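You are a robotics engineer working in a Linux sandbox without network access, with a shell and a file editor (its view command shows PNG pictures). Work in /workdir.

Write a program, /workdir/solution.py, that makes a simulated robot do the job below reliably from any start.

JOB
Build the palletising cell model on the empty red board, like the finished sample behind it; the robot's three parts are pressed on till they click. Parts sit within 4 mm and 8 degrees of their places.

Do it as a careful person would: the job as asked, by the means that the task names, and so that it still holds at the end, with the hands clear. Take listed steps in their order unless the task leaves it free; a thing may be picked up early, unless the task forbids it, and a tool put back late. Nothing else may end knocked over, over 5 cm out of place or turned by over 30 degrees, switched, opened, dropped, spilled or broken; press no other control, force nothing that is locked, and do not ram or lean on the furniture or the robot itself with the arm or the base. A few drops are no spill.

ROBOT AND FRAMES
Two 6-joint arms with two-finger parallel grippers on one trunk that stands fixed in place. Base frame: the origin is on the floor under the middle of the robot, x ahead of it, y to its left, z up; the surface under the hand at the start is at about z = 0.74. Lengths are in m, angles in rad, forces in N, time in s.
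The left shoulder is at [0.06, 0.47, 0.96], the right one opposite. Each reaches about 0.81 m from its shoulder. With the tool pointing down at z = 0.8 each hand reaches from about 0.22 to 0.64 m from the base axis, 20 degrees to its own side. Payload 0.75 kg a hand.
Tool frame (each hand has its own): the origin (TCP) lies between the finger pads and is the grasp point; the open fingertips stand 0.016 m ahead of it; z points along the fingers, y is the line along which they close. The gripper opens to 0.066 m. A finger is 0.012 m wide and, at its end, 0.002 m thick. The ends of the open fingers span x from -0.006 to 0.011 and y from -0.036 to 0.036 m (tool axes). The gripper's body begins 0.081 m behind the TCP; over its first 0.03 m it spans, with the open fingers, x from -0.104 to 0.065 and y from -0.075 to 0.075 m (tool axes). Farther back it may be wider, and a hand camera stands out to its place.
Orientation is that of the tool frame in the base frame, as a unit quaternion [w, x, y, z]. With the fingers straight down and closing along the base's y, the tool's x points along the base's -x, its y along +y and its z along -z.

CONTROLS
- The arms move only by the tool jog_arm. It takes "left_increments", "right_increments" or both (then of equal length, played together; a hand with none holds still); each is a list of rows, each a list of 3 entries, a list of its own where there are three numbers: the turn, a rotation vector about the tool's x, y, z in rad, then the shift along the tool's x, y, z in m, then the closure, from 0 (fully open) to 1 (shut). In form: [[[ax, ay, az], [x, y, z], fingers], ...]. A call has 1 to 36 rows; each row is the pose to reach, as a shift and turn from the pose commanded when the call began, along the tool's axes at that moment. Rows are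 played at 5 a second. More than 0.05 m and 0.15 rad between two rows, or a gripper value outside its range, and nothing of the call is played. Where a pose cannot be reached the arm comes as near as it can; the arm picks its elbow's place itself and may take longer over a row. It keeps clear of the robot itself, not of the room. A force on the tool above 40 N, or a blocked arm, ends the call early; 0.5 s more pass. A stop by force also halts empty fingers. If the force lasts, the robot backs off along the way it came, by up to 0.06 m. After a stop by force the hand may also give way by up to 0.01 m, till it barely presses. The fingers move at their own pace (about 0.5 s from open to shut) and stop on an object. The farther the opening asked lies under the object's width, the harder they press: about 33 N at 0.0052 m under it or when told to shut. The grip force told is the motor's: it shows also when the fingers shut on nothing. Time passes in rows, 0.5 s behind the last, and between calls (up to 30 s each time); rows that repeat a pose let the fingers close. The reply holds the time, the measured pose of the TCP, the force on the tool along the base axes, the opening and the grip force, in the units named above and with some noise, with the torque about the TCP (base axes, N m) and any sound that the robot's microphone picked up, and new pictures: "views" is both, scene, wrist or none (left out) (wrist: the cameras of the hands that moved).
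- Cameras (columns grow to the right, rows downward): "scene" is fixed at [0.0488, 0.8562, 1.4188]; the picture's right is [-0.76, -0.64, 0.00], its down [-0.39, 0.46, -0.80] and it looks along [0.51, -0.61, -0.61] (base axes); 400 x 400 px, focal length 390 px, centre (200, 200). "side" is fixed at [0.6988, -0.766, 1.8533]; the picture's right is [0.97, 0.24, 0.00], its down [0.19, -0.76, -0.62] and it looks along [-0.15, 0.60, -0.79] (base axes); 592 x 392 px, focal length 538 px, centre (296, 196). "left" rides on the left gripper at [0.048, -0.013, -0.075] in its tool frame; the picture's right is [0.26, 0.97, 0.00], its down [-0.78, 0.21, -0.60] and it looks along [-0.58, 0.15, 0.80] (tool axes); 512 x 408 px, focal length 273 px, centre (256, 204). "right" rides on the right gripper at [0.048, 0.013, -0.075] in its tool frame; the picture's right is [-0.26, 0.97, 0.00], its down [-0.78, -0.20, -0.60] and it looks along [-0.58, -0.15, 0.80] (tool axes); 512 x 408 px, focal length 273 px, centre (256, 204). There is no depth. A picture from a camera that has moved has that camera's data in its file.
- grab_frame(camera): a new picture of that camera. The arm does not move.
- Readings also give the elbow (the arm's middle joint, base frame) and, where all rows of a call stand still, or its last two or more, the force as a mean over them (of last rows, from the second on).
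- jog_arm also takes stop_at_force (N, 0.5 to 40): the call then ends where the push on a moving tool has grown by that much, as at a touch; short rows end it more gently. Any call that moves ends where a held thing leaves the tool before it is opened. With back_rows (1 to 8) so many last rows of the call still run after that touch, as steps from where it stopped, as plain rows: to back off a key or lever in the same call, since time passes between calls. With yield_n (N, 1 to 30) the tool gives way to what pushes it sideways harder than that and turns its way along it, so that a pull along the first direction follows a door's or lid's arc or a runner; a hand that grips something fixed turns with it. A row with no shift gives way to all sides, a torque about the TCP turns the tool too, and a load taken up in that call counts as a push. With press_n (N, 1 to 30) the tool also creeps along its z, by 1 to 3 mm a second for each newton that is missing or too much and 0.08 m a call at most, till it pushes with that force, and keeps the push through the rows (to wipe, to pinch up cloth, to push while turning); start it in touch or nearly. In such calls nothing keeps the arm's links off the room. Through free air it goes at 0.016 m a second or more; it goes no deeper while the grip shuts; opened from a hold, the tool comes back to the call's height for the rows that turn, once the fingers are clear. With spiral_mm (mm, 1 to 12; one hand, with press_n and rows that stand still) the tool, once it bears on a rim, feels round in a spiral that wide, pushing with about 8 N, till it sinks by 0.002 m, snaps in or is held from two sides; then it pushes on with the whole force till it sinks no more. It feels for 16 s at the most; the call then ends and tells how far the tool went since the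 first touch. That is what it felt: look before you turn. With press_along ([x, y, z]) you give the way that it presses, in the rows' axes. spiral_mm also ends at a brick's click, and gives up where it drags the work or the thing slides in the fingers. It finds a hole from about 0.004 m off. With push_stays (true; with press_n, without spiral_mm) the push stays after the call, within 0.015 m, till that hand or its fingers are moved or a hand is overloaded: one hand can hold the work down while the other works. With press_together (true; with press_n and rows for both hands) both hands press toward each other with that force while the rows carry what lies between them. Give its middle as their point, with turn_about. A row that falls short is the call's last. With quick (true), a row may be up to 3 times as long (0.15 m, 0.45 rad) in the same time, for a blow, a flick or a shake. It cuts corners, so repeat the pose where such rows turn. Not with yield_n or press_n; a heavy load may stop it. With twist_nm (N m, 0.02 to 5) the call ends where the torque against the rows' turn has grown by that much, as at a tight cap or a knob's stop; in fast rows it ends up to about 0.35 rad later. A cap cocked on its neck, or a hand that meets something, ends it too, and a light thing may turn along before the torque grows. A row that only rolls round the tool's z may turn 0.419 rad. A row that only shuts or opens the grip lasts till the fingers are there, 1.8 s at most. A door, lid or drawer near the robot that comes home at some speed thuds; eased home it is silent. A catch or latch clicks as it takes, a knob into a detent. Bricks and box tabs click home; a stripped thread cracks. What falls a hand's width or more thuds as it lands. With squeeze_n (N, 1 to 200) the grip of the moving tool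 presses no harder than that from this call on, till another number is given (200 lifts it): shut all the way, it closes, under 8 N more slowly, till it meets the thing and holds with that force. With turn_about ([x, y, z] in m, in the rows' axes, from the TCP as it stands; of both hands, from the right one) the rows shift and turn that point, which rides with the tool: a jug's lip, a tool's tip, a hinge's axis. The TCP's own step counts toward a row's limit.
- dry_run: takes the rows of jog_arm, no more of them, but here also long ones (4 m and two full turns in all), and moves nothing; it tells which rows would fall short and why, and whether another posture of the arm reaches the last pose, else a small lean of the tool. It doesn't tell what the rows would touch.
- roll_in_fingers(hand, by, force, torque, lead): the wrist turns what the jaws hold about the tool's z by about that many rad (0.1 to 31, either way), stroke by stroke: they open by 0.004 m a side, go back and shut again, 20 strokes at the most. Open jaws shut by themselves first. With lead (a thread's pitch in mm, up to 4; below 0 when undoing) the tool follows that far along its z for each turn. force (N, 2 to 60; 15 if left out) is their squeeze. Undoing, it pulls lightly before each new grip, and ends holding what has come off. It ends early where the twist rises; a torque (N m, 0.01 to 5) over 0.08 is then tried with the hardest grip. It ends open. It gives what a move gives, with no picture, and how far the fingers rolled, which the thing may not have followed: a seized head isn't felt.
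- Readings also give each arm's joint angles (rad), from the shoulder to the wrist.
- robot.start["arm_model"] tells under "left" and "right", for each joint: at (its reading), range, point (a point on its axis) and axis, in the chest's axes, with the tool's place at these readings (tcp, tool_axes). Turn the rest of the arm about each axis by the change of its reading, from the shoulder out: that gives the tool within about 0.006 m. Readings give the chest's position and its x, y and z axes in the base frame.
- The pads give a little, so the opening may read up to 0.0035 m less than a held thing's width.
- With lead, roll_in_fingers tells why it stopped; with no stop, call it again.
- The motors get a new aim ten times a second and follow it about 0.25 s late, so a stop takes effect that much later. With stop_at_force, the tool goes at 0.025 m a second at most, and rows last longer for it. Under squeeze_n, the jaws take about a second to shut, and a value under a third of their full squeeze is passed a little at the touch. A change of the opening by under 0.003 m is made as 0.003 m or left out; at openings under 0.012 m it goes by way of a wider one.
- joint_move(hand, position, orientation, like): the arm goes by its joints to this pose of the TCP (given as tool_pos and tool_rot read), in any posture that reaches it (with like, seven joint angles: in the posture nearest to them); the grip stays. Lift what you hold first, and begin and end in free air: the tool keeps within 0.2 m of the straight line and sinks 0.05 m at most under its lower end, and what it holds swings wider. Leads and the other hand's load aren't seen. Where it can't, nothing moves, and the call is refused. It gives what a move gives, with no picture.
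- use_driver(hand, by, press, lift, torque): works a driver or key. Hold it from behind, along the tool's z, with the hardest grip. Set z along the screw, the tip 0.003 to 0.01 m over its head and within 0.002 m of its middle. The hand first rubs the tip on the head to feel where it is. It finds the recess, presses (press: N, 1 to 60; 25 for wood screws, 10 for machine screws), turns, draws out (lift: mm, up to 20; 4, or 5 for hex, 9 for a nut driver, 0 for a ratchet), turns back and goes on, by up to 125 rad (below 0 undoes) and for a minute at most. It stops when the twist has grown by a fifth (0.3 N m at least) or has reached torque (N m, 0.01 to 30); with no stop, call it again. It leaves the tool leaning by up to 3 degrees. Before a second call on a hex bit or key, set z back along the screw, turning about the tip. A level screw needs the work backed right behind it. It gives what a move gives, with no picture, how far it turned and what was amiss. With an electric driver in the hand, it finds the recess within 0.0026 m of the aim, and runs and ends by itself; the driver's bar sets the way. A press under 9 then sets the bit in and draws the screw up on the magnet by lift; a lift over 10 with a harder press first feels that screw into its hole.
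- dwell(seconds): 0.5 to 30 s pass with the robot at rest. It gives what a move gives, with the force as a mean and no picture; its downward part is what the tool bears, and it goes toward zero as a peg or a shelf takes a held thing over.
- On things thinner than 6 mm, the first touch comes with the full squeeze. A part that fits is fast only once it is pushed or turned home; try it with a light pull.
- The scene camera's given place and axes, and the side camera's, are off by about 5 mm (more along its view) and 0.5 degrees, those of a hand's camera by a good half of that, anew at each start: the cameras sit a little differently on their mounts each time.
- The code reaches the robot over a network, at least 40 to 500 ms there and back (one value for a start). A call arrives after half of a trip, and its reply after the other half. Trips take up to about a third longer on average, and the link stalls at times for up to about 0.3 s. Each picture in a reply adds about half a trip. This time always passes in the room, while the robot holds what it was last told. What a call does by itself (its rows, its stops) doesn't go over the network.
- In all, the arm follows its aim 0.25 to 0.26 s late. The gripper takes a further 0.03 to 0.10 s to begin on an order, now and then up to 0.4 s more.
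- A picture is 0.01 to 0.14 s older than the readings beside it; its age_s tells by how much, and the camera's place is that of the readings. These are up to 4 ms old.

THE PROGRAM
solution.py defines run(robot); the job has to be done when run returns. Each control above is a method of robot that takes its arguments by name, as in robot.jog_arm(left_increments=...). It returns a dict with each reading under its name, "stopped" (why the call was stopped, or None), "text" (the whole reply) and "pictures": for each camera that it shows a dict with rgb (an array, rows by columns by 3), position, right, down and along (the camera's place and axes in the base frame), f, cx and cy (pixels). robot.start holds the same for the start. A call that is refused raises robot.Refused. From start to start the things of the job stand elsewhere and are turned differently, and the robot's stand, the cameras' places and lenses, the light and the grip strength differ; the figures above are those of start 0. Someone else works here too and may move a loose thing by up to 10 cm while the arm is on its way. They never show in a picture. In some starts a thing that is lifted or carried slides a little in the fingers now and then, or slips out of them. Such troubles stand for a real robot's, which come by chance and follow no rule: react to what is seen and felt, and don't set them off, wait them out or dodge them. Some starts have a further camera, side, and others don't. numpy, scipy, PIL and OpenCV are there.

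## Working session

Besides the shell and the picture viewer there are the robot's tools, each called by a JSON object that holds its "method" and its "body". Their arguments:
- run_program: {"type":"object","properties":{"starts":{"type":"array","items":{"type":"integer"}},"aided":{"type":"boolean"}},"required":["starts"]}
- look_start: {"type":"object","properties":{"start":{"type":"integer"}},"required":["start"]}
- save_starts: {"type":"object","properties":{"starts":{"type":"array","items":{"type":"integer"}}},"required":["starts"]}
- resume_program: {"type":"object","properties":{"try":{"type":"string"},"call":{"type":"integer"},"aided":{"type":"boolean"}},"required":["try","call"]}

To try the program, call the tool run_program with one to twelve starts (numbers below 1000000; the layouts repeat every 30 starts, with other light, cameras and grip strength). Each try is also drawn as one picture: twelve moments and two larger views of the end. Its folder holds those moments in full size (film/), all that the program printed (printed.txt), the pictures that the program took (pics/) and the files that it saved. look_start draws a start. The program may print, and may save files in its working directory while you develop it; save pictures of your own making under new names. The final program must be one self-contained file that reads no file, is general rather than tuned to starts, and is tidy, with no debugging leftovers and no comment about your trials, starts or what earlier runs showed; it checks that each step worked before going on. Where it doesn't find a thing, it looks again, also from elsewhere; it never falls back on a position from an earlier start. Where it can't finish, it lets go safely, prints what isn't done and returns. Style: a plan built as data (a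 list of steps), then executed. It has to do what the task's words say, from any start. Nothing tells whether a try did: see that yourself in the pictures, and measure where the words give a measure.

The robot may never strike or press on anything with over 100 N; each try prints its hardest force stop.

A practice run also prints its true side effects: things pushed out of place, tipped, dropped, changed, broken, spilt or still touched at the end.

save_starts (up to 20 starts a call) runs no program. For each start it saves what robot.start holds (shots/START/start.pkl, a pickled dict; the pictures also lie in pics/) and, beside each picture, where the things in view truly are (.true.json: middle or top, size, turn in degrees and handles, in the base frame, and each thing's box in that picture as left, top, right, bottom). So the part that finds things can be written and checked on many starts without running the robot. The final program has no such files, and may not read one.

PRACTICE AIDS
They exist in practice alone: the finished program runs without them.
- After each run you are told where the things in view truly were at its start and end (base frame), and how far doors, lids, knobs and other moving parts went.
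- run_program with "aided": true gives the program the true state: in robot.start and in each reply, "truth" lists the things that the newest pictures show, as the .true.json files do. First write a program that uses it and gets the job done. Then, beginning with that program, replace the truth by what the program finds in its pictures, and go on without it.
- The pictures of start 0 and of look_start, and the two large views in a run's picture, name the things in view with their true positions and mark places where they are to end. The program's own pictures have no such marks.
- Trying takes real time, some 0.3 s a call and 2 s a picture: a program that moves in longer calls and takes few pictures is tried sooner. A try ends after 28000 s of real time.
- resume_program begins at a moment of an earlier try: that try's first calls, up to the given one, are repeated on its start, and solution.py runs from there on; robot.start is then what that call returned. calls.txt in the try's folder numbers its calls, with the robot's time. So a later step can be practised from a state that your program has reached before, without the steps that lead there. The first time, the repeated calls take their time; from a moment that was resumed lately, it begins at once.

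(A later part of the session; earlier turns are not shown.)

```bash
cd /workdir && sed -n 2280,2743p solution.py
```

```text
            thing.or_else = [turned_about(thing.pose, pad, share * hold.askew * Z) for share in (0.33, 0.67, 1)]
            self.world.sight(thing, self.world.look(arm), True)
            thing.or_else = []

    def take(self, arm, thing, pinched):
        """The part rides with the hand from now on; the fingers have drawn its pinched point to their middle."""
        tool, point = arm.pose, apply(thing.pose, pinched)
        thing.attach(arm)
        thing.fallen = True
        thing.loosen(spread(0.8 * DEG, [0.5 * MM, 2 * MM, 0.5 * MM], tool[:3, :3], point - thing.pose[:3, 3]))
        across_pads = tool[:3, 1] @ (slopes_at(thing, point) - slopes_at(arm, point))[3:]
        weight = np.array([[(0.3 * MM) ** -2]])
        self.world.belief.learn(across_pads[None], weight, weight[0] * (tool[:3, 1] @ (tool[:3, 3] - point)))

    def let_go(self, arm, away=None, distance=0.022):
        """Opens the fingers a little and draws them off."""
        if arm.closure == 1:
            arm.grip(opening_for(arm.span))
        arm.glide(shifted(arm.pose, distance * (way_out(arm.pose) if away is None else away)), 0.008, False)

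    def pick(self, thing, hold):
        arm, world, rack = hold.arm, self.world, thing.parent

        def before():
            tool = thing.pose @ hold.tool
            return shifted(tool, 0.018 * way_out(tool))

        Mover(world, arm).rise()
        arm.grip(FULL_OPENING)
        Mover(world, arm).approach(before(), 0.025)
        view = world.look(arm)
        seen = self.scout.expect(view, thing)
        if seen is False:
            seen = self.scout.confirm(thing, [arm.other])
        self.scout.check_round(view, thing.middle, [thing, rack])
        if not self.has_room(arm, thing.pose @ hold.tool, hold.width, thing):
            raise Trouble(f"there is no room to take the {thing.kind.name} that way")
        arm.grip(opening_for(hold.width))
        arm.come(before(), 0.002)
        if not (self.see(arm, thing) or seen):
            self.scout.confirm(thing, [arm.other])
        try:
            arm.settle(before(), 0.003)
            self.shut_on(thing, hold)
        except Trouble:
            thing.disturb(2 * DEG, 2 * MM)
            self.let_go(arm)
            raise
        arm.glide(shifted(arm.pose, 0.02 * Z), 0.003, False)
        if rack:
            rack.disturb(0.5 * DEG, 0.7 * MM)
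        Mover(world, arm).rise()
        self.check_grip(thing)

    def check_grip(self, thing, view=None):
        """Makes sure how the part lies in the fingers; if the hand's own camera finds it amiss, the other one looks."""
        world, scout = self.world, self.scout
        if scout.expect(view or world.look(thing.parent), thing) is False and not any(
                scout.expect(view, thing) for view in scout.views_of(thing, [thing.parent.other], 2)):
            raise Trouble(f"the {thing.kind.name} does not show where the hand should hold it")

    def hand_over(self, thing, meeting):
        world, giver, hold = self.world, thing.parent, meeting.taker
        taker, mover = hold.arm, Mover(self.world, thing.parent)

        def before(distance):
            return thing.pose @ hold.tool @ pose(p=-distance * Z)

        mover.travel(mover.joints(meeting.giver_pose))
        seen = self.see(giver, thing)
        Mover(world, taker).rise()
        taker.grip(FULL_OPENING)
        mover = Mover(world, taker)
        mover.travel(mover.joints(before(0.06)))
        thing.disturbed = True
        if not (self.see(taker, thing) or seen):
            raise Trouble(f"the {thing.kind.name} does not show where the hand should hold it")
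        if hands_apart(inv(thing.local), giver.width, hold.tool, hold.width) < 0.01:
            raise Trouble(f"the {thing.kind.name} has slid, and leaves no room for the other hand")
        try:
            taker.grip(opening_for(hold.width))
            taker.settle(before(0.045), 0.003)
            taker.settle(before(0.02), 0.002)
            self.see(taker, thing)
            taker.settle(before(0.02), 0.003)
            self.shut_on(thing, hold)
        except Trouble:
            self.let_go(taker, -taker.pose[:3, 2], 0.06)
            raise
        giver.rest()
        self.let_go(giver, -giver.pose[:3, 2], 0.06)
        taker.rest()
        thing.disturb(1.5 * DEG, 0.7 * MM)

    def put(self, thing, place):
        """Sets the held part down at the place, presses it on if it has to click, and lets go."""
        world, arm, eyes, grip = self.world, thing.parent, [], thing.local
        hover, aside = place.depth + HOVER, place.away
        Mover(world, arm).approach(shifted(place.tool(thing, hover), aside), 0.025)
        view = world.look(arm)
        if place.support:
            self.scout.expect(view, world.board)
        self.check_grip(thing, view)
        self.check_hold(thing, place, grip)
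        arm.come(shifted(place.tool(thing, hover + 0.003), aside), 0.002, thing.local[:3, 3])
        arm.clicked = False
        for _ in range(TRIES):
            self.line_up(thing, place, eyes, grip)
            if self.seat(thing, place, self.watchers(thing, eyes)):
                break
            arm.glide(shifted(arm.pose, (hover - place.height_of(thing)) * Z), 0.003, False)
            thing.disturb(1 * DEG, 0.5 * MM)
        else:
            raise Trouble(f"the {thing.kind.name} does not go in")
        if thing.held:
            self.ease(thing, place)
        arm.grip(opening_for(arm.span - EASE))
        self.let_go(arm)
        Mover(world, arm).rise()
        arm.grip(FULL_OPENING)

    def check_hold(self, thing, place, grip):
        """Trouble if the part has slid so far from that grip that the hand has no room at the place any more."""
        thing.turn_right_way()
        arm, slid = thing.parent, twist_between(inv(grip), inv(thing.local))
        if (norm(slid[:3]) > 20 * DEG
                or norm(slid[3:]) > 0.006 and not self.has_room(arm, place.tool(thing, 0.002), arm.span, thing)):
            raise Trouble(f"the {thing.kind.name} does not lie in the fingers as it seemed to")

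    def watch(self, arms, thing, place):
        """Looks at the part and its place from these hands; tells whether the part showed."""
        seen = False
        for arm in arms:
            view = self.world.look(arm)
            self.scout.take_bearings(view, thing)
            if place.support not in (None, self.world.board):
                self.world.sight(place.support, view)
            seen |= bool(self.world.sight(thing, view, not seen))
        return seen

    def doubt(self, thing, place):
        """The spread of the part's foot against its place, in the level direction in which it is widest."""
        foot = thing.pose[:3, 3]
        slopes = slopes_at(thing, foot) - slopes_at(place.support, foot)
        variances, ways = np.linalg.eigh(self.world.belief.doubt(slopes[3:5]))
        return math.sqrt(max(variances[1], 0)) * np.r_[ways[:, 1], 0]

    def line_up(self, thing, place, eyes, grip):
        """Brings the part right over its place. The other hand looks on, from a new side each time."""
        world, arm, other = self.world, thing.parent, thing.parent.other
        seen, load = self.watch([arm], thing, place), thing.kind.load
        low = apply(thing.pose, load)[:, 2] < place.goal(0.04)[2, 3]
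        foot = load[low] if low.any() else load
        for views in range(3):
            doubt = self.doubt(thing, place)
            sure = views and norm(doubt) < 0.45 * MM if place.depth else norm(doubt) < 0.9 * MM
            if seen and (sure or not place.support):
                break
            if not self.scout.go_to_see([other], some(apply(thing.pose, foot)), but=[thing],
                                        dip=30 * DEG, earlier=eyes[-3:], across=unit(doubt)):
                break
            eyes.append(world.cameras[other].pose[:3, 3])
            seen |= self.watch([other], thing, place)
        if not seen and place.support:
            raise Trouble(f"the {thing.kind.name} does not show where the hand should hold it")
        for _ in range(4):
            self.check_hold(thing, place, grip)
            off = norm((thing.pose - place.goal())[:2, 3])
            arm.settle(place.tool(thing, place.depth + HOVER), 0.0007, thing.local[:3, 3], 0.004)
            if off < 0.004 or not place.support:
                return
            self.watch(self.watchers(thing, eyes), thing, place)
        raise Trouble(f"the {thing.kind.name} cannot be brought over its place")

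    @staticmethod
    def watchers(thing, eyes):
        """The hands whose cameras are turned to the held part, the one that shows it better first."""
        arms = [thing.parent] + [thing.parent.other] * bool(eyes)
        return arms if thing.kind.flat else arms[::-1]

    def seat(self, thing, place, watchers):
        """Lowers the part into its place; tells whether it is home. If not, the hand still holds it."""
        arm, hold = thing.parent, hold_on(thing)
        sunk = self.lower(thing, place)
        if place.depth:
            self.world.board.disturb(0.2 * DEG, 0.5 * MM)
        if not (arm.clicked or place.clicks and sunk > ENGAGED):
            if place.depth and sunk < (IN_LEAD if thing.kind.stands and place.support is self.world.board else ENGAGED):
                return False
            self.ease(thing, place)
            leeway = 0.0042 if place.clicks else max(0.0022, 0.3 * place.depth)
            seen = place.support and self.watch(watchers, thing, place)
            home = not place.support or seen and place.holds(thing, leeway, 6 * DEG)
            if home and not place.clicks:
                return True
            slid = apply(inv(arm.pose) @ thing.pose @ hold.tool, PAD) - PAD
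            try:
                self.shut_on(thing, hold, None if home else arm.pose @ pose(p=slid * [1, 0, 1]))
            except Trouble:
                if not seen:
                    self.world.lose(thing, True)
                raise
            if not home:
                return False
        return self.press(thing, place)

    def lower(self, thing, place):
        """Lowers the held part gently as far as it goes; tells how deep it is in the socket."""
        arm, stalls = thing.parent, 0
        if not place.depth:
            arm.settle(place.tool(thing, 0.001), 0.0007, thing.local[:3, 3], 0.002)
        while stalls < 2 and place.depth and place.height_of(thing) > 0.0022 and not arm.clicked:
            height = place.height_of(thing)
            arm.glide(place.tool(thing, max(min(height, place.depth + 0.001) - 0.0055, 0)), 0.002, False)
            stalls += place.height_of(thing) > height - 0.0015
        return place.depth - place.height_of(thing)

    def ease(self, thing, place):
        """Takes the push off and parts the fingers a little, so that the part sinks home by its weight."""
        arm = thing.parent
        arm.push(arm.q, thing.pose[:3, 3], 0 * Z)
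        thing.attach(None)
        arm.grip(arm.width + EASE)
        fall = max(place.height_of(thing), 0)
        thing.loosen(spread(1.5 * DEG, [1.2 * MM, 1.2 * MM, 1 * MM + fall]))
        thing.disturbed, thing.or_else = True, [shifted(thing.pose, -fall * Z)]

    def press(self, thing, place):
        """Pushes the part straight down, harder and harder; tells whether it clicked."""
        arm, sideways = thing.parent, np.zeros(3)
        start, q = arm.pose, arm.q
        for force in (8, 16, 22, 27, 31, 35, 42, 55):
            q = arm.calibration.joints(shifted(start, (arm.pose - start)[2, 3] * Z), q)
            if arm.clicked or not arm.push(q, place.goal()[:3, 3], force * (sideways - Z)):
                break
            sideways += 0.25 * arm.force * [1, 1, 0] / max(force, 16)
        self.world.board.disturb(0.7 * DEG, 2 * MM)
        return arm.clicked


# ---------------------------------------------------------------- working through the plan

MOST_MOVES = 14
IN_SOCKET = spread(0.6 * DEG, 0.35 * MM)


class Builder:
    """Carries out the steps of a plan, one checked move at a time."""

    def __init__(self, robot):
        self.world = World(robot)
        self.scout = Scout(self.world)
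        self.hands = Hands(self.world, self.scout)
        self.placed, self.flaws, self.moves = {}, set(), Counter()

    def seat(self, step):
        return self.world.board.pose @ step.seat

    def router(self, step, but=(), beside=()):
        relief = self.world.relief(but, [(KINDS[other.kind].shape, self.seat(other)) for other in beside])
        return Router(self.world.arms, KINDS[step.kind], relief, self.seat(step), step.clicks)

    def access(self, step, beside=()):
        """How awkward it is to put this step's part in place, were those of the other steps there already."""
        router = self.router(step, beside=beside)
        return min([route.cost for route in router.finishes(router.all_holds)[:1]] + [20])

    def ordered(self, plan):
        """The steps in an order in which each leaves room for the later ones, found from the last to the first."""
        alone, left, order = {step.name: self.access(step) for step in plan}, list(plan), []
        while left:
            harms = []
            for step in reversed(left):
                if not any(step.name in other.after for other in left):
                    beside = [other for other in left if other is not step]
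                    harms.append((self.access(step, beside) - alone[step.name], step))
                    if harms[-1][0] < 0.5:
                        break
            last = min(harms, key=lambda harm: harm[0])[1]
            left, order = [step for step in left if step is not last], [last] + order
        return order

    def stock(self, step):
        """The parts that will do for the step; one that lies at its place already has to be taken."""
        free = [thing for thing in self.world.things
                if thing.kind.name == step.kind and thing not in self.placed.values()]
        return [thing for thing in free if thing.known and norm((thing.pose - self.seat(step))[:3, 3]) < 0.03] or free

    def best_pick(self, step, lenient):
        """The part that is best taken for the step, and its route."""
        options = [(NO_ROUTE, None)]
        for thing in self.stock(step):
            if thing.known:
                router = self.router(step, [thing])
                options.append((router.route(router.picks(thing.pose, lenient), lenient), thing))
        return min(options, key=lambda option: option[0].cost)

    def next_pick(self, plan):
        """The first step that can be done now and does not shut out an earlier one, with its part and route."""
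        ready = [step for step in plan if step.name not in self.placed and self.moves[step.name] < MOST_MOVES
                 and all(name in self.placed for name in step.after)]
        for lenient in (False, True):
            for i, step in enumerate(ready):
                route, thing = self.best_pick(step, lenient)
                if route.hold and (lenient or all(self.access(skipped, [step]) < self.access(skipped) + 3
                                                  for skipped in ready[:i])):
                    return step, thing, route
        return None

    def place_for(self, step, plan, T):
        """The place that the pose T stands for; a part that clicks onto another is measured against that one."""
        below = next((other for other in plan if step.clicks and other.clicks and other.name in step.after), None)
        support = self.placed[below.name] if below else self.world.board
        origin = self.seat(below) if below else support.pose
        return Place(support, inv(origin) @ T, step.depth, step.clicks, np.array(step.aside, float))

    @contextlib.contextmanager
    def trying(self, arm, tool):
        """If this goes wrong, that pose of the hand is less liked from then on."""
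        try:
            yield
        except Trouble:
            arm.mishaps.append(tool)
            raise

    def carry_on(self, step, thing, plan):
        """Takes the held part one move nearer to its place; where there is no way, it is set down."""
        hold, router = hold_on(thing), self.router(step)
        then = self.moves[step.name] <= MOST_MOVES and router.route([hold], True).then or router.anywhere(hold)
        if not then or self.moves[step.name] > MOST_MOVES + 3:
            raise Stuck(f"the {step.name} cannot be set down")
        if isinstance(then, Pass):
            with self.trying(hold.arm, then.giver_pose):
                self.hands.hand_over(thing, then)
            return
        place = self.place_for(step, plan, then.pose) if then.final else Place(None, then.pose)
        with self.trying(hold.arm, then.pose @ hold.tool):
            self.hands.put(thing, place)
            if not then.final:
                return
            if place.depth:
                thing.put(place.goal(), IN_SOCKET, self.world.board)
                thing.disturbed, thing.or_else = False, []
            else:
                thing.disturb(1 * DEG, 0.7 * MM)
                if self.hands.watch([hold.arm], thing, place) and not place.holds(thing, 0.003, 4 * DEG):
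                    raise Trouble("it has shifted as the fingers left it")
                thing.attach(self.world.board)
        self.placed[step.name] = thing

    def recover(self):
        """After trouble: notes what has been dropped, and looks for what is lost."""
        world = self.world
        for arm in world.arms:
            if arm.closure == 1 and (arm.width < EMPTY or not world.riders(arm)):
                for thing in world.riders(arm):
                    world.lose(thing, True)
                arm.grip(opening_for(arm.span))
            Mover(world, arm).rise()
        for thing in world.things:
            if thing.lost and not thing.hunted:
                thing.hunted = True
                self.scout.hunt([thing], thing.middle * [1, 1, 0] + TABLE_Z * Z)
                thing.hunted = thing.lost

    def audit(self, steps, plan):
        """Looks again at the parts of these steps; tells whether they sit right. If not, they are to be done again."""
        world, right = self.world, True
        things = [self.placed[step.name] for step in steps]
        for thing in things:
            thing.disturb(0.5 * DEG, 0.5 * MM)
        for step, thing in zip(steps, things):
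            missed = 0
            for view in self.scout.views_of(thing, world.arms, 3 * thing.disturbed):
                if world.sight(world.board, view, True) is False:
                    self.scout.relocate(world.board, view)
                missed += world.sight(thing, view, True) is False
                for other in things:
                    if other.disturbed and view.shows(other, 0.9) and norm(other.middle - view.pose[:3, 3]) < 0.28:
                        world.sight(other, view)
                if not thing.disturbed:
                    break
            thing.turn_right_way()
            gone = thing.disturbed and missed > 1
            self.flaws.discard(step.name)
            if gone or not (step.clicks or Place(world.board, step.seat).holds(thing, 0.0035, 7 * DEG)):
                print(f"{step.name}: it does not sit right any more")
                if self.covered(step, plan):
                    self.flaws.add(step.name)
                    continue
                right = False
                del self.placed[step.name]
                thing.attach(None)
                if gone:
                    world.lose(thing, True)
        return right

    def covered(self, step, plan):
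        """Whether a part is in place that lies on this step's part or hangs over it."""
        return any(step.name in other.after and other.name in self.placed and other.seat[2, 3] > step.seat[2, 3]
                   for other in plan)

    def work(self, plan):
        """Makes one move after another, till no step of the plan can be taken further."""
        while True:
            held = next((thing for thing in self.world.things if thing.held), None)
            if not held:
                choice = self.next_pick(plan)
                if not choice:
                    return
                step, thing, route = choice
            self.moves[step.name] += 1
            try:
                if held:
                    self.carry_on(step, held, plan)
                elif not thing.way_known:
                    self.scout.inspect(thing)
                elif self.audit([other for other in plan if other.name in step.after and not other.depth
                                 and other.kind != step.kind], plan):
                    with self.trying(route.hold.arm, thing.pose @ route.hold.tool):
                        self.hands.pick(thing, route.hold)
            except Trouble as trouble:
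                print(f"{step.name}: {trouble}")
                with contextlib.suppress(Trouble):
                    self.recover()

    def build(self, plan):
        self.scout.survey()
        if self.world.board.lost:
            raise Stuck("the board is not to be found")
        plan = self.ordered(plan)
        for _ in range(3):
            self.work(plan)
            self.audit([step for step in plan if step.name in self.placed
                        and not (step.depth and self.covered(step, plan))], plan)
            if len(self.placed) == len(plan):
                return
            lost = [thing for thing in self.world.things if thing.lost and thing.kind.pinches]
            for thing in lost:
                thing.fallen = True
            self.scout.hunt(lost)

    def clear_hands(self):
        """Leaves what is still held as low as it can be brought, and takes both hands home."""
        for arm in self.world.arms * 3:
            with contextlib.suppress(Trouble):
                for thing in self.world.riders(arm):
                    fall = self.world.relief().gap(apply(arm.pose, self.world.carried(arm)), 0.0).min()
                    arm.glide(shifted(arm.pose, min(0.002 - fall, 0) * Z), 0.005, False)
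                    thing.attach(None)
                    self.hands.let_go(arm)
                if np.abs(arm.q - PARK).max() > 0.1:
                    Mover(self.world, arm).travel(PARK)


def run(robot):
    builder = Builder(robot)
    try:
        builder.build(PLAN)
    except (Stuck, Trouble) as trouble:
        print(trouble)
    builder.clear_hands()
    missing = [step.name for step in PLAN if step.name not in builder.placed or step.name in builder.flaws]
    print("Not done: " + ", ".join(missing) if missing else "The model is built.")
```

```bash
cd /workdir && cp solution.py dev/final_034.py && free -m
```

```text
               total        used        free      shared  buff/cache   available
Mem:            3984         395        3178          13         695        3589
Swap:              0           0           0
```

{"method": "run_program", "body": {"starts": [166,169,171,174,175,176,177,178,179,183,194]}}

```text
start 166: the program ran to its end; ended at 1836 s after 861 calls; force stops 0; side effects: none; picture: runs/034_start166/film.png
truly, at the start (base frame, m): model board middle [0.476, 0.072, 0.755], turned -168.0 degrees; magazine post middle [0.609, 0.493, 0.798], turned -89.0 degrees; model fence middle [0.659, -0.164, 0.789], turned 1.0 degrees; magazine post middle [0.61, 0.445, 0.798], turned -89.0 degrees; model fence middle [0.66, -0.214, 0.789], turned 1.0 degrees; magazine post middle [0.611, 0.397, 0.798], turned -89.0 degrees; model fence middle [0.661, -0.264, 0.789], turned 1.0 degrees; model beacon middle [0.612, 0.349, 0.798], turned -89.0 degrees; model pallet middle [0.468, -0.162, 0.748], turned -112.0 degrees; model cabinet middle [0.384, 0.292, 0.783], turned -167.0 degrees; model wheel middle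 [0.355, 0.359, 0.752], turned 27.0 degrees; model wheel middle [0.406, 0.575, 0.752], turned 47.0 degrees; model wheel middle [0.655, 0.285, 0.752], turned -1.0 degrees; model wheel middle [0.748, 0.413, 0.752], turned -128.0 degrees; model wheel middle [0.468, 0.351, 0.752], turned -37.0 degrees; robot base middle [0.544, -0.256, 0.763], turned 73.0 degrees
truly, at the end (base frame, m): model board middle [0.475, 0.073, 0.755], turned -168.0 degrees; magazine post middle [0.599, 0.159, 0.806], turned -47.0 degrees; model fence middle [0.329, 0.02, 0.797], turned 102.0 degrees; magazine post middle [0.551, 0.15, 0.806], turned 71.0 degrees; model fence middle [0.533, -0.009, 0.797], turned 12.0 degrees; magazine post middle [0.584, 0.114, 0.806], turned -64.0 degrees; model fence middle [0.437, -0.029, 0.797], turned 12.0 degrees; model beacon middle [0.359, -0.044, 0.806], turned -76.0 degrees; model pallet middle [0.372, 0.087, 0.764], turned 12.0 degrees; model cabinet middle [0.621, 0.072, 0.779], turned -156.0 degrees; model wheel middle [0.367, 0.11, 0.784], turned 0.0 degrees; model wheel middle [0.577, 0.144, 0.782], turned 150.0 degrees; model wheel middle [0.579, 0.144, 0.806], turned -58.0 degrees; model wheel middle [0.577, 0.144, 0.83], turned 169.0 degrees; model wheel middle [0.377, 0.064, 0.784], turned -81.0 degrees; robot base middle [0.48, 0.109, 0.78], turned -168.0 degrees
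cabinet: there is nothing between the fingers
Not done: cabinet

start 169: the program ran to its end; ended at 1892 s after 817 calls; force stops 0; side effects: none; picture: runs/034_start169/film.png
truly, at the start (base frame, m): model board middle [0.493, 0.093, 0.755], turned -89.0 degrees; magazine post middle [0.682, 0.509, 0.798], turned -106.0 degrees; model fence middle [0.637, -0.136, 0.789], turned -7.0 degrees; magazine post middle [0.669, 0.463, 0.798], turned -106.0 degrees; model fence middle [0.631, -0.185, 0.789], turned -7.0 degrees; magazine post middle [0.656, 0.417, 0.798], turned -106.0 degrees; model fence middle [0.625, -0.235, 0.789], turned -7.0 degrees; model beacon middle [0.643, 0.37, 0.798], turned -106.0 degrees; model pallet middle [0.477, -0.128, 0.748], turned -85.0 degrees; model cabinet middle [0.304, 0.166, 0.783], turned 102.0 degrees; model wheel middle [0.499, 0.405, 0.752], turned -147.0 degrees; model wheel middle [0.575, 0.314, 0.752], turned -87.0 degrees; model wheel middle [0.654, 0.223, 0.752], turned -7.0 degrees; model wheel middle [0.368, 0.334, 0.752], turned -10.0 degrees; model wheel middle [0.42, 0.403, 0.752], turned 39.0 degrees; robot base middle [0.526, -0.227, 0.763], turned -104.0 degrees
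truly, at the end (base frame, m): model board middle [0.493, 0.093, 0.755], turned -89.0 degrees; magazine post middle [0.432, 0.231, 0.806], turned 73.0 degrees; model fence middle [0.584, 0.135, 0.797], turned 91.0 degrees; magazine post middle [0.473, 0.208, 0.806], turned 76.0 degrees; model fence middle [0.517, -0.06, 0.797], turned 1.0 degrees; magazine post middle [0.433, 0.184, 0.806], turned 152.0 degrees; model fence middle [0.585, 0.037, 0.797], turned 91.0 degrees; model beacon middle [0.585, -0.044, 0.806], turned -91.0 degrees; model pallet middle [0.46, -0.005, 0.764], turned -89.0 degrees; model cabinet middle [0.562, 0.222, 0.799], turned -89.0 degrees; model wheel middle [0.445, 0.206, 0.782], turned 169.0 degrees; model wheel middle [0.447, 0.207, 0.83], turned -108.0 degrees; model wheel middle [0.654, 0.223, 0.752], turned -7.0 degrees; model wheel middle [0.483, -0.005, 0.784], turned 160.0 degrees; model wheel middle [0.446, 0.206, 0.806], turned 12.0 degrees; robot base middle [0.458, 0.105, 0.78], turned -89.0 degrees
pallet: there is nothing between the fingers
Not done: pallet wheel 2, forearm

start 171: the program ran to its end; ended at 2139 s after 860 calls; force stops 0; side effects: none; picture: runs/034_start171/film.png
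truly, at the start (base frame, m): model board middle [0.458, 0.064, 0.755], turned -92.0 degrees; magazine post middle [0.584, 0.461, 0.798], turned -93.0 degrees; model fence middle [0.605, -0.175, 0.789], turned -8.0 degrees; magazine post middle [0.581, 0.413, 0.798], turned -93.0 degrees; model fence middle [0.599, -0.225, 0.789], turned -8.0 degrees; magazine post middle [0.579, 0.365, 0.798], turned -93.0 degrees; model fence middle [0.592, -0.274, 0.789], turned -8.0 degrees; model beacon middle [0.577, 0.317, 0.798], turned -93.0 degrees; model pallet middle [0.44, -0.169, 0.748], turned -76.0 degrees; model cabinet middle [0.628, 0.102, 0.783], turned 139.0 degrees; model wheel middle [0.288, 0.241, 0.752], turned -152.0 degrees; model wheel middle [0.625, 0.214, 0.752], turned -14.0 degrees; model wheel middle [0.447, 0.329, 0.752], turned 17.0 degrees; model wheel middle [0.456, 0.476, 0.752], turned 161.0 degrees; model wheel middle [0.376, 0.322, 0.752], turned 38.0 degrees; robot base middle [0.711, -0.343, 0.763], turned 23.0 degrees
truly, at the end (base frame, m): model board middle [0.458, 0.064, 0.755], turned -92.0 degrees; magazine post middle [0.444, 0.179, 0.806], turned -106.0 degrees; model fence middle [0.551, 0.101, 0.797], turned 88.0 degrees; magazine post middle [0.403, 0.157, 0.806], turned -137.0 degrees; model fence middle [0.548, 0.003, 0.797], turned 88.0 degrees; magazine post middle [0.404, 0.204, 0.806], turned -124.0 degrees; model fence middle [0.476, -0.09, 0.797], turned -2.0 degrees; model beacon middle [0.544, -0.077, 0.806], turned -62.0 degrees; model pallet middle [0.42, -0.033, 0.764], turned 88.0 degrees; model cabinet middle [0.534, 0.19, 0.799], turned -92.0 degrees; model wheel middle [0.417, 0.18, 0.782], turned -140.0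 degrees; model wheel middle [0.396, -0.033, 0.784], turned -33.0 degrees; model wheel middle [0.417, 0.18, 0.83], turned 15.0 degrees; model wheel middle [0.444, -0.034, 0.784], turned -54.0 degrees; model wheel middle [0.418, 0.181, 0.806], turned 36.0 degrees; robot base middle [0.424, 0.077, 0.78], turned -92.0 degrees
cabinet: there is nothing between the fingers
upper arm: the upper arm does not lie as it seemed to
The model is built.

start 174: the program ran to its end; ended at 2194 s after 889 calls; force stops 0; side effects: none; picture: runs/034_start174/film.png
truly, at the start (base frame, m): model board middle [0.438, 0.03, 0.755], turned 18.0 degrees; magazine post middle [0.547, 0.421, 0.798], turned -65.0 degrees; model fence middle [0.537, -0.239, 0.789], turned 26.0 degrees; magazine post middle [0.567, 0.377, 0.798], turned -65.0 degrees; model fence middle [0.56, -0.284, 0.789], turned 26.0 degrees; magazine post middle [0.587, 0.334, 0.798], turned -65.0 degrees; model fence middle [0.582, -0.329, 0.789], turned 26.0 degrees; model beacon middle [0.608, 0.291, 0.798], turned -65.0 degrees; model pallet middle [0.368, -0.183, 0.748], turned -76.0 degrees; model cabinet middle [0.508, 0.552, 0.783], turned 145.0 degrees; model wheel middle [0.275, 0.257, 0.752], turned 50.0 degrees; model wheel middle [0.412, 0.25, 0.752], turned -137.0 degrees; model wheel middle [0.43, 0.378, 0.752], turned 11.0 degrees; model wheel middle [0.357, 0.333, 0.752], turned 137.0 degrees; model wheel middle [0.351, 0.462, 0.752], turned -129.0 degrees; robot base middle [0.422, -0.305, 0.763], turned -92.0 degrees
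truly, at the end (base frame, m): model board middle [0.438, 0.029, 0.755], turned 18.0 degrees; magazine post middle [0.369, -0.055, 0.806], turned 121.0 degrees; model fence middle [0.465, 0.134, 0.797], turned -162.0 degrees; magazine post middle [0.334, -0.023, 0.806], turned -115.0 degrees; model fence middle [0.372, 0.104, 0.797], turned 18.0 degrees; magazine post middle [0.324, -0.069, 0.806], turned 94.0 degrees; model fence middle [0.571, -0.348, 0.795], turned 28.0 degrees; model beacon middle [0.542, 0.156, 0.806], turned -73.0 degrees; model pallet middle [0.542, 0.025, 0.764], turned -162.0 degrees; model cabinet middle [0.294, 0.059, 0.799], turned 18.0 degrees; model wheel middle [0.342, -0.05, 0.83], turned -95.0 degrees; model wheel middle [0.342, -0.051, 0.782], turned 63.0 degrees; model wheel middle [0.535, 0.048, 0.784], turned -174.0 degrees; model wheel middle [0.341, -0.049, 0.806], turned -34.0 degrees; model wheel middle [0.549, 0.002, 0.784], turned -2.0 degrees; robot base middle [0.437, -0.008, 0.78], turned 18.0 degrees
fence 1: there is nothing between the fingers
Not done: fence 3

start 175: the program ran to its end; ended at 1705 s after 806 calls; force stops 0; side effects: none; picture: runs/034_start175/film.png
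truly, at the start (base frame, m): model board middle [0.489, 0.023, 0.755], turned -91.0 degrees; magazine post middle [0.596, 0.394, 0.798], turned -83.0 degrees; model fence middle [0.635, -0.256, 0.789], turned 20.0 degrees; magazine post middle [0.602, 0.346, 0.798], turned -83.0 degrees; model fence middle [0.652, -0.303, 0.789], turned 20.0 degrees; magazine post middle [0.608, 0.299, 0.798], turned -83.0 degrees; model fence middle [0.67, -0.35, 0.789], turned 20.0 degrees; model beacon middle [0.615, 0.251, 0.798], turned -83.0 degrees; model pallet middle [0.501, -0.234, 0.748], turned -67.0 degrees; model cabinet middle [0.648, 0.139, 0.783], turned -118.0 degrees; model wheel middle [0.531, 0.498, 0.752], turned -177.0 degrees; model wheel middle [0.357, 0.479, 0.752], turned -149.0 degrees; model wheel middle [0.402, 0.346, 0.752], turned -90.0 degrees; model wheel middle [0.324, 0.058, 0.752], turned 84.0 degrees; model wheel middle [0.531, 0.29, 0.752], turned -9.0 degrees; robot base middle [0.533, -0.447, 0.763], turned 7.0 degrees
truly, at the end (base frame, m): model board middle [0.489, 0.023, 0.755], turned -91.0 degrees; model fence middle [0.508, -0.131, 0.797], turned -1.0 degrees; magazine post middle [0.473, 0.138, 0.806], turned -133.0 degrees; model fence middle [0.58, -0.036, 0.797], turned 89.0 degrees; magazine post middle [0.433, 0.162, 0.806], turned -121.0 degrees; model fence middle [0.582, 0.062, 0.797], turned 89.0 degrees; model beacon middle [0.577, -0.117, 0.806], turned 119.0 degrees; model pallet middle [0.452, -0.074, 0.764], turned -91.0 degrees; model cabinet middle [0.563, 0.15, 0.799], turned -91.0 degrees; model wheel middle [0.445, 0.137, 0.806], turned 138.0 degrees; model wheel middle [0.476, -0.076, 0.784], turned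 -9.0 degrees; model wheel middle [0.445, 0.138, 0.83], turned -121.0 degrees; model wheel middle [0.444, 0.138, 0.782], turned 98.0 degrees; model wheel middle [0.429, -0.075, 0.784], turned 42.0 degrees; robot base middle [0.454, 0.036, 0.78], turned -91.0 degrees; upper arm middle [0.454, 0.037, 0.849], turned -90.0 degrees
cabinet: the cabinet does not lie as it seemed to
The model is built.

start 176: the program ran to its end; ended at 1982 s after 840 calls; force stops 0; side effects: none; picture: runs/034_start176/film.png
truly, at the start (base frame, m): model board middle [0.449, 0.028, 0.755], turned -89.0 degrees; magazine post middle [0.541, 0.485, 0.798], turned -94.0 degrees; model fence middle [0.566, -0.222, 0.789], turned 7.0 degrees; magazine post middle [0.538, 0.437, 0.798], turned -94.0 degrees; model fence middle [0.572, -0.272, 0.789], turned 7.0 degrees; magazine post middle [0.534, 0.389, 0.798], turned -94.0 degrees; model fence middle [0.578, -0.322, 0.789], turned 7.0 degrees; model beacon middle [0.531, 0.341, 0.798], turned -94.0 degrees; model pallet middle [0.435, -0.236, 0.748], turned 60.0 degrees; model cabinet middle [0.608, -0.067, 0.783], turned 16.0 degrees; model wheel middle [0.271, 0.134, 0.752], turned -59.0 degrees; model wheel middle [0.703, 0.365, 0.752], turned -105.0 degrees; model wheel middle [0.368, 0.317, 0.752], turned -14.0 degrees; model wheel middle [0.307, 0.402, 0.752], turned 85.0 degrees; model wheel middle [0.58, 0.26, 0.752], turned -178.0 degrees; robot base middle [0.617, -0.438, 0.763], turned -3.0 degrees
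truly, at the end (base frame, m): model board middle [0.449, 0.028, 0.755], turned -89.0 degrees; magazine post middle [0.429, 0.143, 0.806], turned -130.0 degrees; model fence middle [0.54, 0.07, 0.797], turned 91.0 degrees; magazine post middle [0.389, 0.119, 0.806], turned -59.0 degrees; model fence middle [0.542, -0.028, 0.797], turned 91.0 degrees; magazine post middle [0.388, 0.166, 0.806], turned -119.0 degrees; model fence middle [0.473, -0.125, 0.797], turned 1.0 degrees; model beacon middle [0.541, -0.108, 0.806], turned -28.0 degrees; model pallet middle [0.416, -0.07, 0.764], turned -89.0 degrees; model cabinet middle [0.518, 0.157, 0.799], turned -89.0 degrees; model wheel middle [0.402, 0.143, 0.782], turned -55.0 degrees; model wheel middle [0.391, -0.072, 0.784], turned -125.0 degrees; model wheel middle [0.402, 0.142, 0.83], turned -34.0 degrees; model wheel middle [0.439, -0.071, 0.784], turned -164.0 degrees; model wheel middle [0.403, 0.143, 0.806], turned -150.0 degrees; robot base middle [0.414, 0.04, 0.78], turned -89.0 degrees
cabinet: the cabinet does not lie as it seemed to
The model is built.

start 177: the program ran to its end; ended at 2077 s after 827 calls; force stops 0; side effects: none; picture: runs/034_start177/film.png
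truly, at the start (base frame, m): model board middle [0.441, 0.105, 0.755], turned -162.0 degrees; magazine post middle [0.565, 0.487, 0.798], turned -90.0 degrees; model fence middle [0.594, -0.17, 0.789], turned -1.0 degrees; magazine post middle [0.565, 0.439, 0.798], turned -90.0 degrees; model fence middle [0.594, -0.22, 0.789], turned -1.0 degrees; magazine post middle [0.565, 0.391, 0.798], turned -90.0 degrees; model fence middle [0.593, -0.27, 0.789], turned -1.0 degrees; model beacon middle [0.565, 0.343, 0.798], turned -90.0 degrees; model pallet middle [0.465, -0.213, 0.748], turned -12.0 degrees; model cabinet middle [0.465, 0.421, 0.783], turned -60.0 degrees; model wheel middle [0.314, 0.491, 0.752], turned 130.0 degrees; model wheel middle [0.647, 0.395, 0.752], turned -168.0 degrees; model wheel middle [0.36, 0.387, 0.752], turned -139.0 degrees; model wheel middle [0.492, 0.302, 0.752], turned -92.0 degrees; model wheel middle [0.382, 0.495, 0.752], turned -172.0 degrees; robot base middle [0.312, -0.343, 0.763], turned 86.0 degrees
truly, at the end (base frame, m): model board middle [0.441, 0.105, 0.755], turned -162.0 degrees; magazine post middle [0.546, 0.157, 0.806], turned 19.0 degrees; model fence middle [0.508, 0.03, 0.797], turned 18.0 degrees; magazine post middle [0.511, 0.189, 0.806], turned -116.0 degrees; model fence middle [0.302, 0.037, 0.797], turned 108.0 degrees; magazine post middle [0.555, 0.203, 0.806], turned 152.0 degrees; model fence middle [0.414, 0.0, 0.797], turned 18.0 degrees; model beacon middle [0.337, -0.022, 0.806], turned -132.0 degrees; model pallet middle [0.337, 0.109, 0.764], turned 18.0 degrees; model cabinet middle [0.585, 0.076, 0.799], turned -162.0 degrees; model wheel middle [0.538, 0.184, 0.782], turned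 24.0 degrees; model wheel middle [0.33, 0.132, 0.784], turned 27.0 degrees; model wheel middle [0.345, 0.086, 0.784], turned -89.0 degrees; model wheel middle [0.537, 0.184, 0.806], turned -94.0 degrees; model wheel middle [0.538, 0.185, 0.83], turned -114.0 degrees; robot base middle [0.442, 0.142, 0.78], turned -162.0 degrees
The model is built.

start 178: the program ran to its end; ended at 1801 s after 777 calls; force stops 0; side effects: none; picture: runs/034_start178/film.png
truly, at the start (base frame, m): model board middle [0.438, 0.061, 0.755], turned -92.0 degrees; magazine post middle [0.552, 0.459, 0.798], turned -92.0 degrees; model fence middle [0.536, -0.222, 0.789], turned 2.0 degrees; magazine post middle [0.55, 0.411, 0.798], turned -92.0 degrees; model fence middle [0.537, -0.272, 0.789], turned 2.0 degrees; magazine post middle [0.548, 0.363, 0.798], turned -92.0 degrees; model fence middle [0.539, -0.321, 0.789], turned 2.0 degrees; model beacon middle [0.547, 0.315, 0.798], turned -92.0 degrees; model pallet middle [0.317, -0.202, 0.748], turned -109.0 degrees; model cabinet middle [0.629, 0.261, 0.783], turned 35.0 degrees; model wheel middle [0.323, 0.458, 0.752], turned 53.0 degrees; model wheel middle [0.462, 0.447, 0.752], turned -51.0 degrees; model wheel middle [0.605, 0.145, 0.752], turned 126.0 degrees; model wheel middle [0.476, 0.329, 0.752], turned 23.0 degrees; model wheel middle [0.277, 0.126, 0.752], turned 106.0 degrees; robot base middle [0.407, -0.445, 0.763], turned -12.0 degrees
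truly, at the end (base frame, m): model board middle [0.438, 0.061, 0.755], turned -92.0 degrees; magazine post middle [0.424, 0.177, 0.806], turned -135.0 degrees; model fence middle [0.531, 0.098, 0.797], turned 88.0 degrees; magazine post middle [0.383, 0.154, 0.806], turned 148.0 degrees; model fence middle [0.529, 0.0, 0.797], turned 88.0 degrees; magazine post middle [0.384, 0.201, 0.806], turned -108.0 degrees; model fence middle [0.456, -0.093, 0.797], turned -2.0 degrees; model beacon middle [0.524, -0.08, 0.806], turned -31.0 degrees; model pallet middle [0.401, -0.035, 0.764], turned -92.0 degrees; model cabinet middle [0.514, 0.187, 0.799], turned -92.0 degrees; model wheel middle [0.397, 0.177, 0.806], turned 4.0 degrees; model wheel middle [0.397, 0.177, 0.83], turned 121.0 degrees; model wheel middle [0.377, -0.035, 0.784], turned 118.0 degrees; model wheel middle [0.424, -0.037, 0.784], turned 1.0 degrees; model wheel middle [0.396, 0.177, 0.782], turned 122.0 degrees; robot base middle [0.404, 0.074, 0.78], turned -92.0 degrees
The model is built.

start 179: the program ran to its end; ended at 1911 s after 847 calls; force stops 0; side effects: none; picture: runs/034_start179/film.png
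truly, at the start (base frame, m): model board middle [0.526, 0.083, 0.755], turned -93.0 degrees; magazine post middle [0.561, 0.462, 0.798], turned -88.0 degrees; model fence middle [0.589, -0.138, 0.789], turned 0.0 degrees; magazine post middle [0.562, 0.414, 0.798], turned -88.0 degrees; model fence middle [0.589, -0.188, 0.789], turned 0.0 degrees; magazine post middle [0.564, 0.366, 0.798], turned -88.0 degrees; model fence middle [0.59, -0.238, 0.789], turned 0.0 degrees; model beacon middle [0.566, 0.318, 0.798], turned -88.0 degrees; model pallet middle [0.455, -0.189, 0.748], turned -44.0 degrees; model cabinet middle [0.424, 0.381, 0.783], turned 70.0 degrees; model wheel middle [0.689, 0.577, 0.752], turned -46.0 degrees; model wheel middle [0.409, 0.305, 0.752], turned 63.0 degrees; model wheel middle [0.34, 0.14, 0.752], turned 15.0 degrees; model wheel middle [0.495, 0.603, 0.752], turned 29.0 degrees; model wheel middle [0.746, 0.398, 0.752], turned -160.0 degrees; robot base middle [0.694, -0.195, 0.763], turned 148.0 degrees
truly, at the end (base frame, m): model board middle [0.526, 0.083, 0.755], turned -93.0 degrees; magazine post middle [0.515, 0.199, 0.806], turned -121.0 degrees; model fence middle [0.62, 0.118, 0.797], turned -93.0 degrees; magazine post middle [0.476, 0.225, 0.806], turned -138.0 degrees; model fence middle [0.615, 0.02, 0.797], turned 86.0 degrees; magazine post middle [0.473, 0.178, 0.806], turned -34.0 degrees; model fence middle [0.54, -0.072, 0.797], turned -3.0 degrees; model beacon middle [0.608, -0.06, 0.806], turned -35.0 degrees; model pallet middle [0.485, -0.012, 0.764], turned -93.0 degrees; model cabinet middle [0.606, 0.207, 0.799], turned -93.0 degrees; model wheel middle [0.509, -0.013, 0.784], turned -114.0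 degrees; model wheel middle [0.487, 0.201, 0.83], turned 132.0 degrees; model wheel middle [0.488, 0.201, 0.806], turned 26.0 degrees; model wheel middle [0.461, -0.011, 0.784], turned -142.0 degrees; robot base middle [0.492, 0.097, 0.78], turned -93.0 degrees; upper arm middle [0.492, 0.099, 0.849], turned -93.0 degrees
cabinet: the cabinet does not lie as it seemed to
The model is built.

start 183: the program ran to its end; ended at 2128 s after 993 calls; force stops 1, the hardest at 40 N; side effects: none; picture: runs/034_start183/film.png
truly, at the start (base frame, m): model board middle [0.531, 0.019, 0.755], turned -85.0 degrees; magazine post middle [0.601, 0.408, 0.798], turned -89.0 degrees; model fence middle [0.623, -0.272, 0.789], turned 5.0 degrees; magazine post middle [0.602, 0.36, 0.798], turned -89.0 degrees; model fence middle [0.627, -0.322, 0.789], turned 5.0 degrees; magazine post middle [0.603, 0.312, 0.798], turned -89.0 degrees; model fence middle [0.631, -0.372, 0.789], turned 5.0 degrees; model beacon middle [0.604, 0.264, 0.798], turned -89.0 degrees; model pallet middle [0.49, -0.257, 0.748], turned -103.0 degrees; model cabinet middle [0.686, 0.284, 0.783], turned -158.0 degrees; model wheel middle [0.519, 0.447, 0.752], turned 93.0 degrees; model wheel middle [0.336, 0.285, 0.752], turned 5.0 degrees; model wheel middle [0.522, 0.358, 0.752], turned 113.0 degrees; model wheel middle [0.343, 0.449, 0.752], turned 175.0 degrees; model wheel middle [0.347, 0.137, 0.752], turned 77.0 degrees; robot base middle [0.343, -0.263, 0.763], turned -32.0 degrees
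truly, at the end (base frame, m): model board middle [0.531, 0.019, 0.755], turned -85.0 degrees; magazine post middle [0.46, 0.151, 0.806], turned -116.0 degrees; model fence middle [0.619, 0.067, 0.797], turned 95.0 degrees; magazine post middle [0.464, 0.104, 0.806], turned -25.0 degrees; model fence middle [0.628, -0.031, 0.797], turned 95.0 degrees; magazine post middle [0.503, 0.131, 0.806], turned -116.0 degrees; model fence middle [0.567, -0.133, 0.797], turned 5.0 degrees; model beacon middle [0.634, -0.111, 0.806], turned 140.0 degrees; model pallet middle [0.506, -0.082, 0.764], turned -85.0 degrees; model cabinet middle [0.591, 0.153, 0.799], turned -85.0 degrees; model wheel middle [0.476, 0.129, 0.806], turned 39.0 degrees; model wheel middle [0.481, -0.084, 0.784], turned 180.0 degrees; model wheel middle [0.528, -0.081, 0.784], turned -28.0 degrees; model wheel middle [0.476, 0.129, 0.83], turned 162.0 degrees; model wheel middle [0.476, 0.129, 0.782], turned 91.0 degrees; robot base middle [0.495, 0.027, 0.78], turned -85.0 degrees
cabinet: the cabinet does not lie in the fingers as it seemed to
cabinet: the cabinet does not lie as it seemed to
cabinet: the cabinet does not lie as it seemed to
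fence 2: there is nothing between the fingers
fence 2: there is nothing between the fingers
The model is built.

start 194: the program ran to its end; ended at 2195 s after 917 calls; force stops 0; side effects: none; picture: runs/034_start194/film.png
truly, at the start (base frame, m): model board middle [0.573, 0.085, 0.755], turned -91.0 degrees; magazine post middle [0.632, 0.471, 0.798], turned -92.0 degrees; model fence middle [0.689, -0.188, 0.789], turned -16.0 degrees; magazine post middle [0.63, 0.423, 0.798], turned -92.0 degrees; model fence middle [0.676, -0.236, 0.789], turned -16.0 degrees; magazine post middle [0.629, 0.375, 0.798], turned -92.0 degrees; model fence middle [0.662, -0.284, 0.789], turned -16.0 degrees; model beacon middle [0.627, 0.327, 0.798], turned -92.0 degrees; model pallet middle [0.527, -0.157, 0.748], turned -92.0 degrees; model cabinet middle [0.403, 0.326, 0.783], turned -52.0 degrees; model wheel middle [0.38, 0.446, 0.752], turned 118.0 degrees; model wheel middle [0.715, 0.318, 0.752], turned -175.0 degrees; model wheel middle [0.381, 0.253, 0.752], turned 92.0 degrees; model wheel middle [0.618, 0.595, 0.752], turned 98.0 degrees; model wheel middle [0.49, 0.552, 0.752], turned 170.0 degrees; robot base middle [0.502, -0.243, 0.763], turned 91.0 degrees
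truly, at the end (base frame, m): model board middle [0.573, 0.085, 0.755], turned -91.0 degrees; magazine post middle [0.516, 0.224, 0.806], turned -132.0 degrees; model fence middle [0.669, 0.123, 0.797], turned -91.0 degrees; magazine post middle [0.516, 0.177, 0.806], turned -46.0 degrees; model fence middle [0.664, 0.026, 0.797], turned 89.0 degrees; magazine post middle [0.557, 0.2, 0.806], turned -106.0 degrees; model fence middle [0.593, -0.069, 0.797], turned -1.0 degrees; model beacon middle [0.661, -0.054, 0.806], turned -147.0 degrees; model pallet middle [0.536, -0.012, 0.764], turned -91.0 degrees; model cabinet middle [0.647, 0.212, 0.799], turned -91.0 degrees; model wheel middle [0.53, 0.202, 0.83], turned 128.0 degrees; model wheel middle [0.512, -0.012, 0.784], turned 162.0 degrees; model wheel middle [0.531, 0.201, 0.806], turned 175.0 degrees; model wheel middle [0.561, -0.012, 0.784], turned 9.0 degrees; model wheel middle [0.53, 0.202, 0.782], turned 119.0 degrees; robot base middle [0.538, 0.098, 0.78], turned -92.0 degrees
magazine wheel 1: the wheel does not lie as it seemed to
fence 2: there is nothing between the fingers
The model is built.
```

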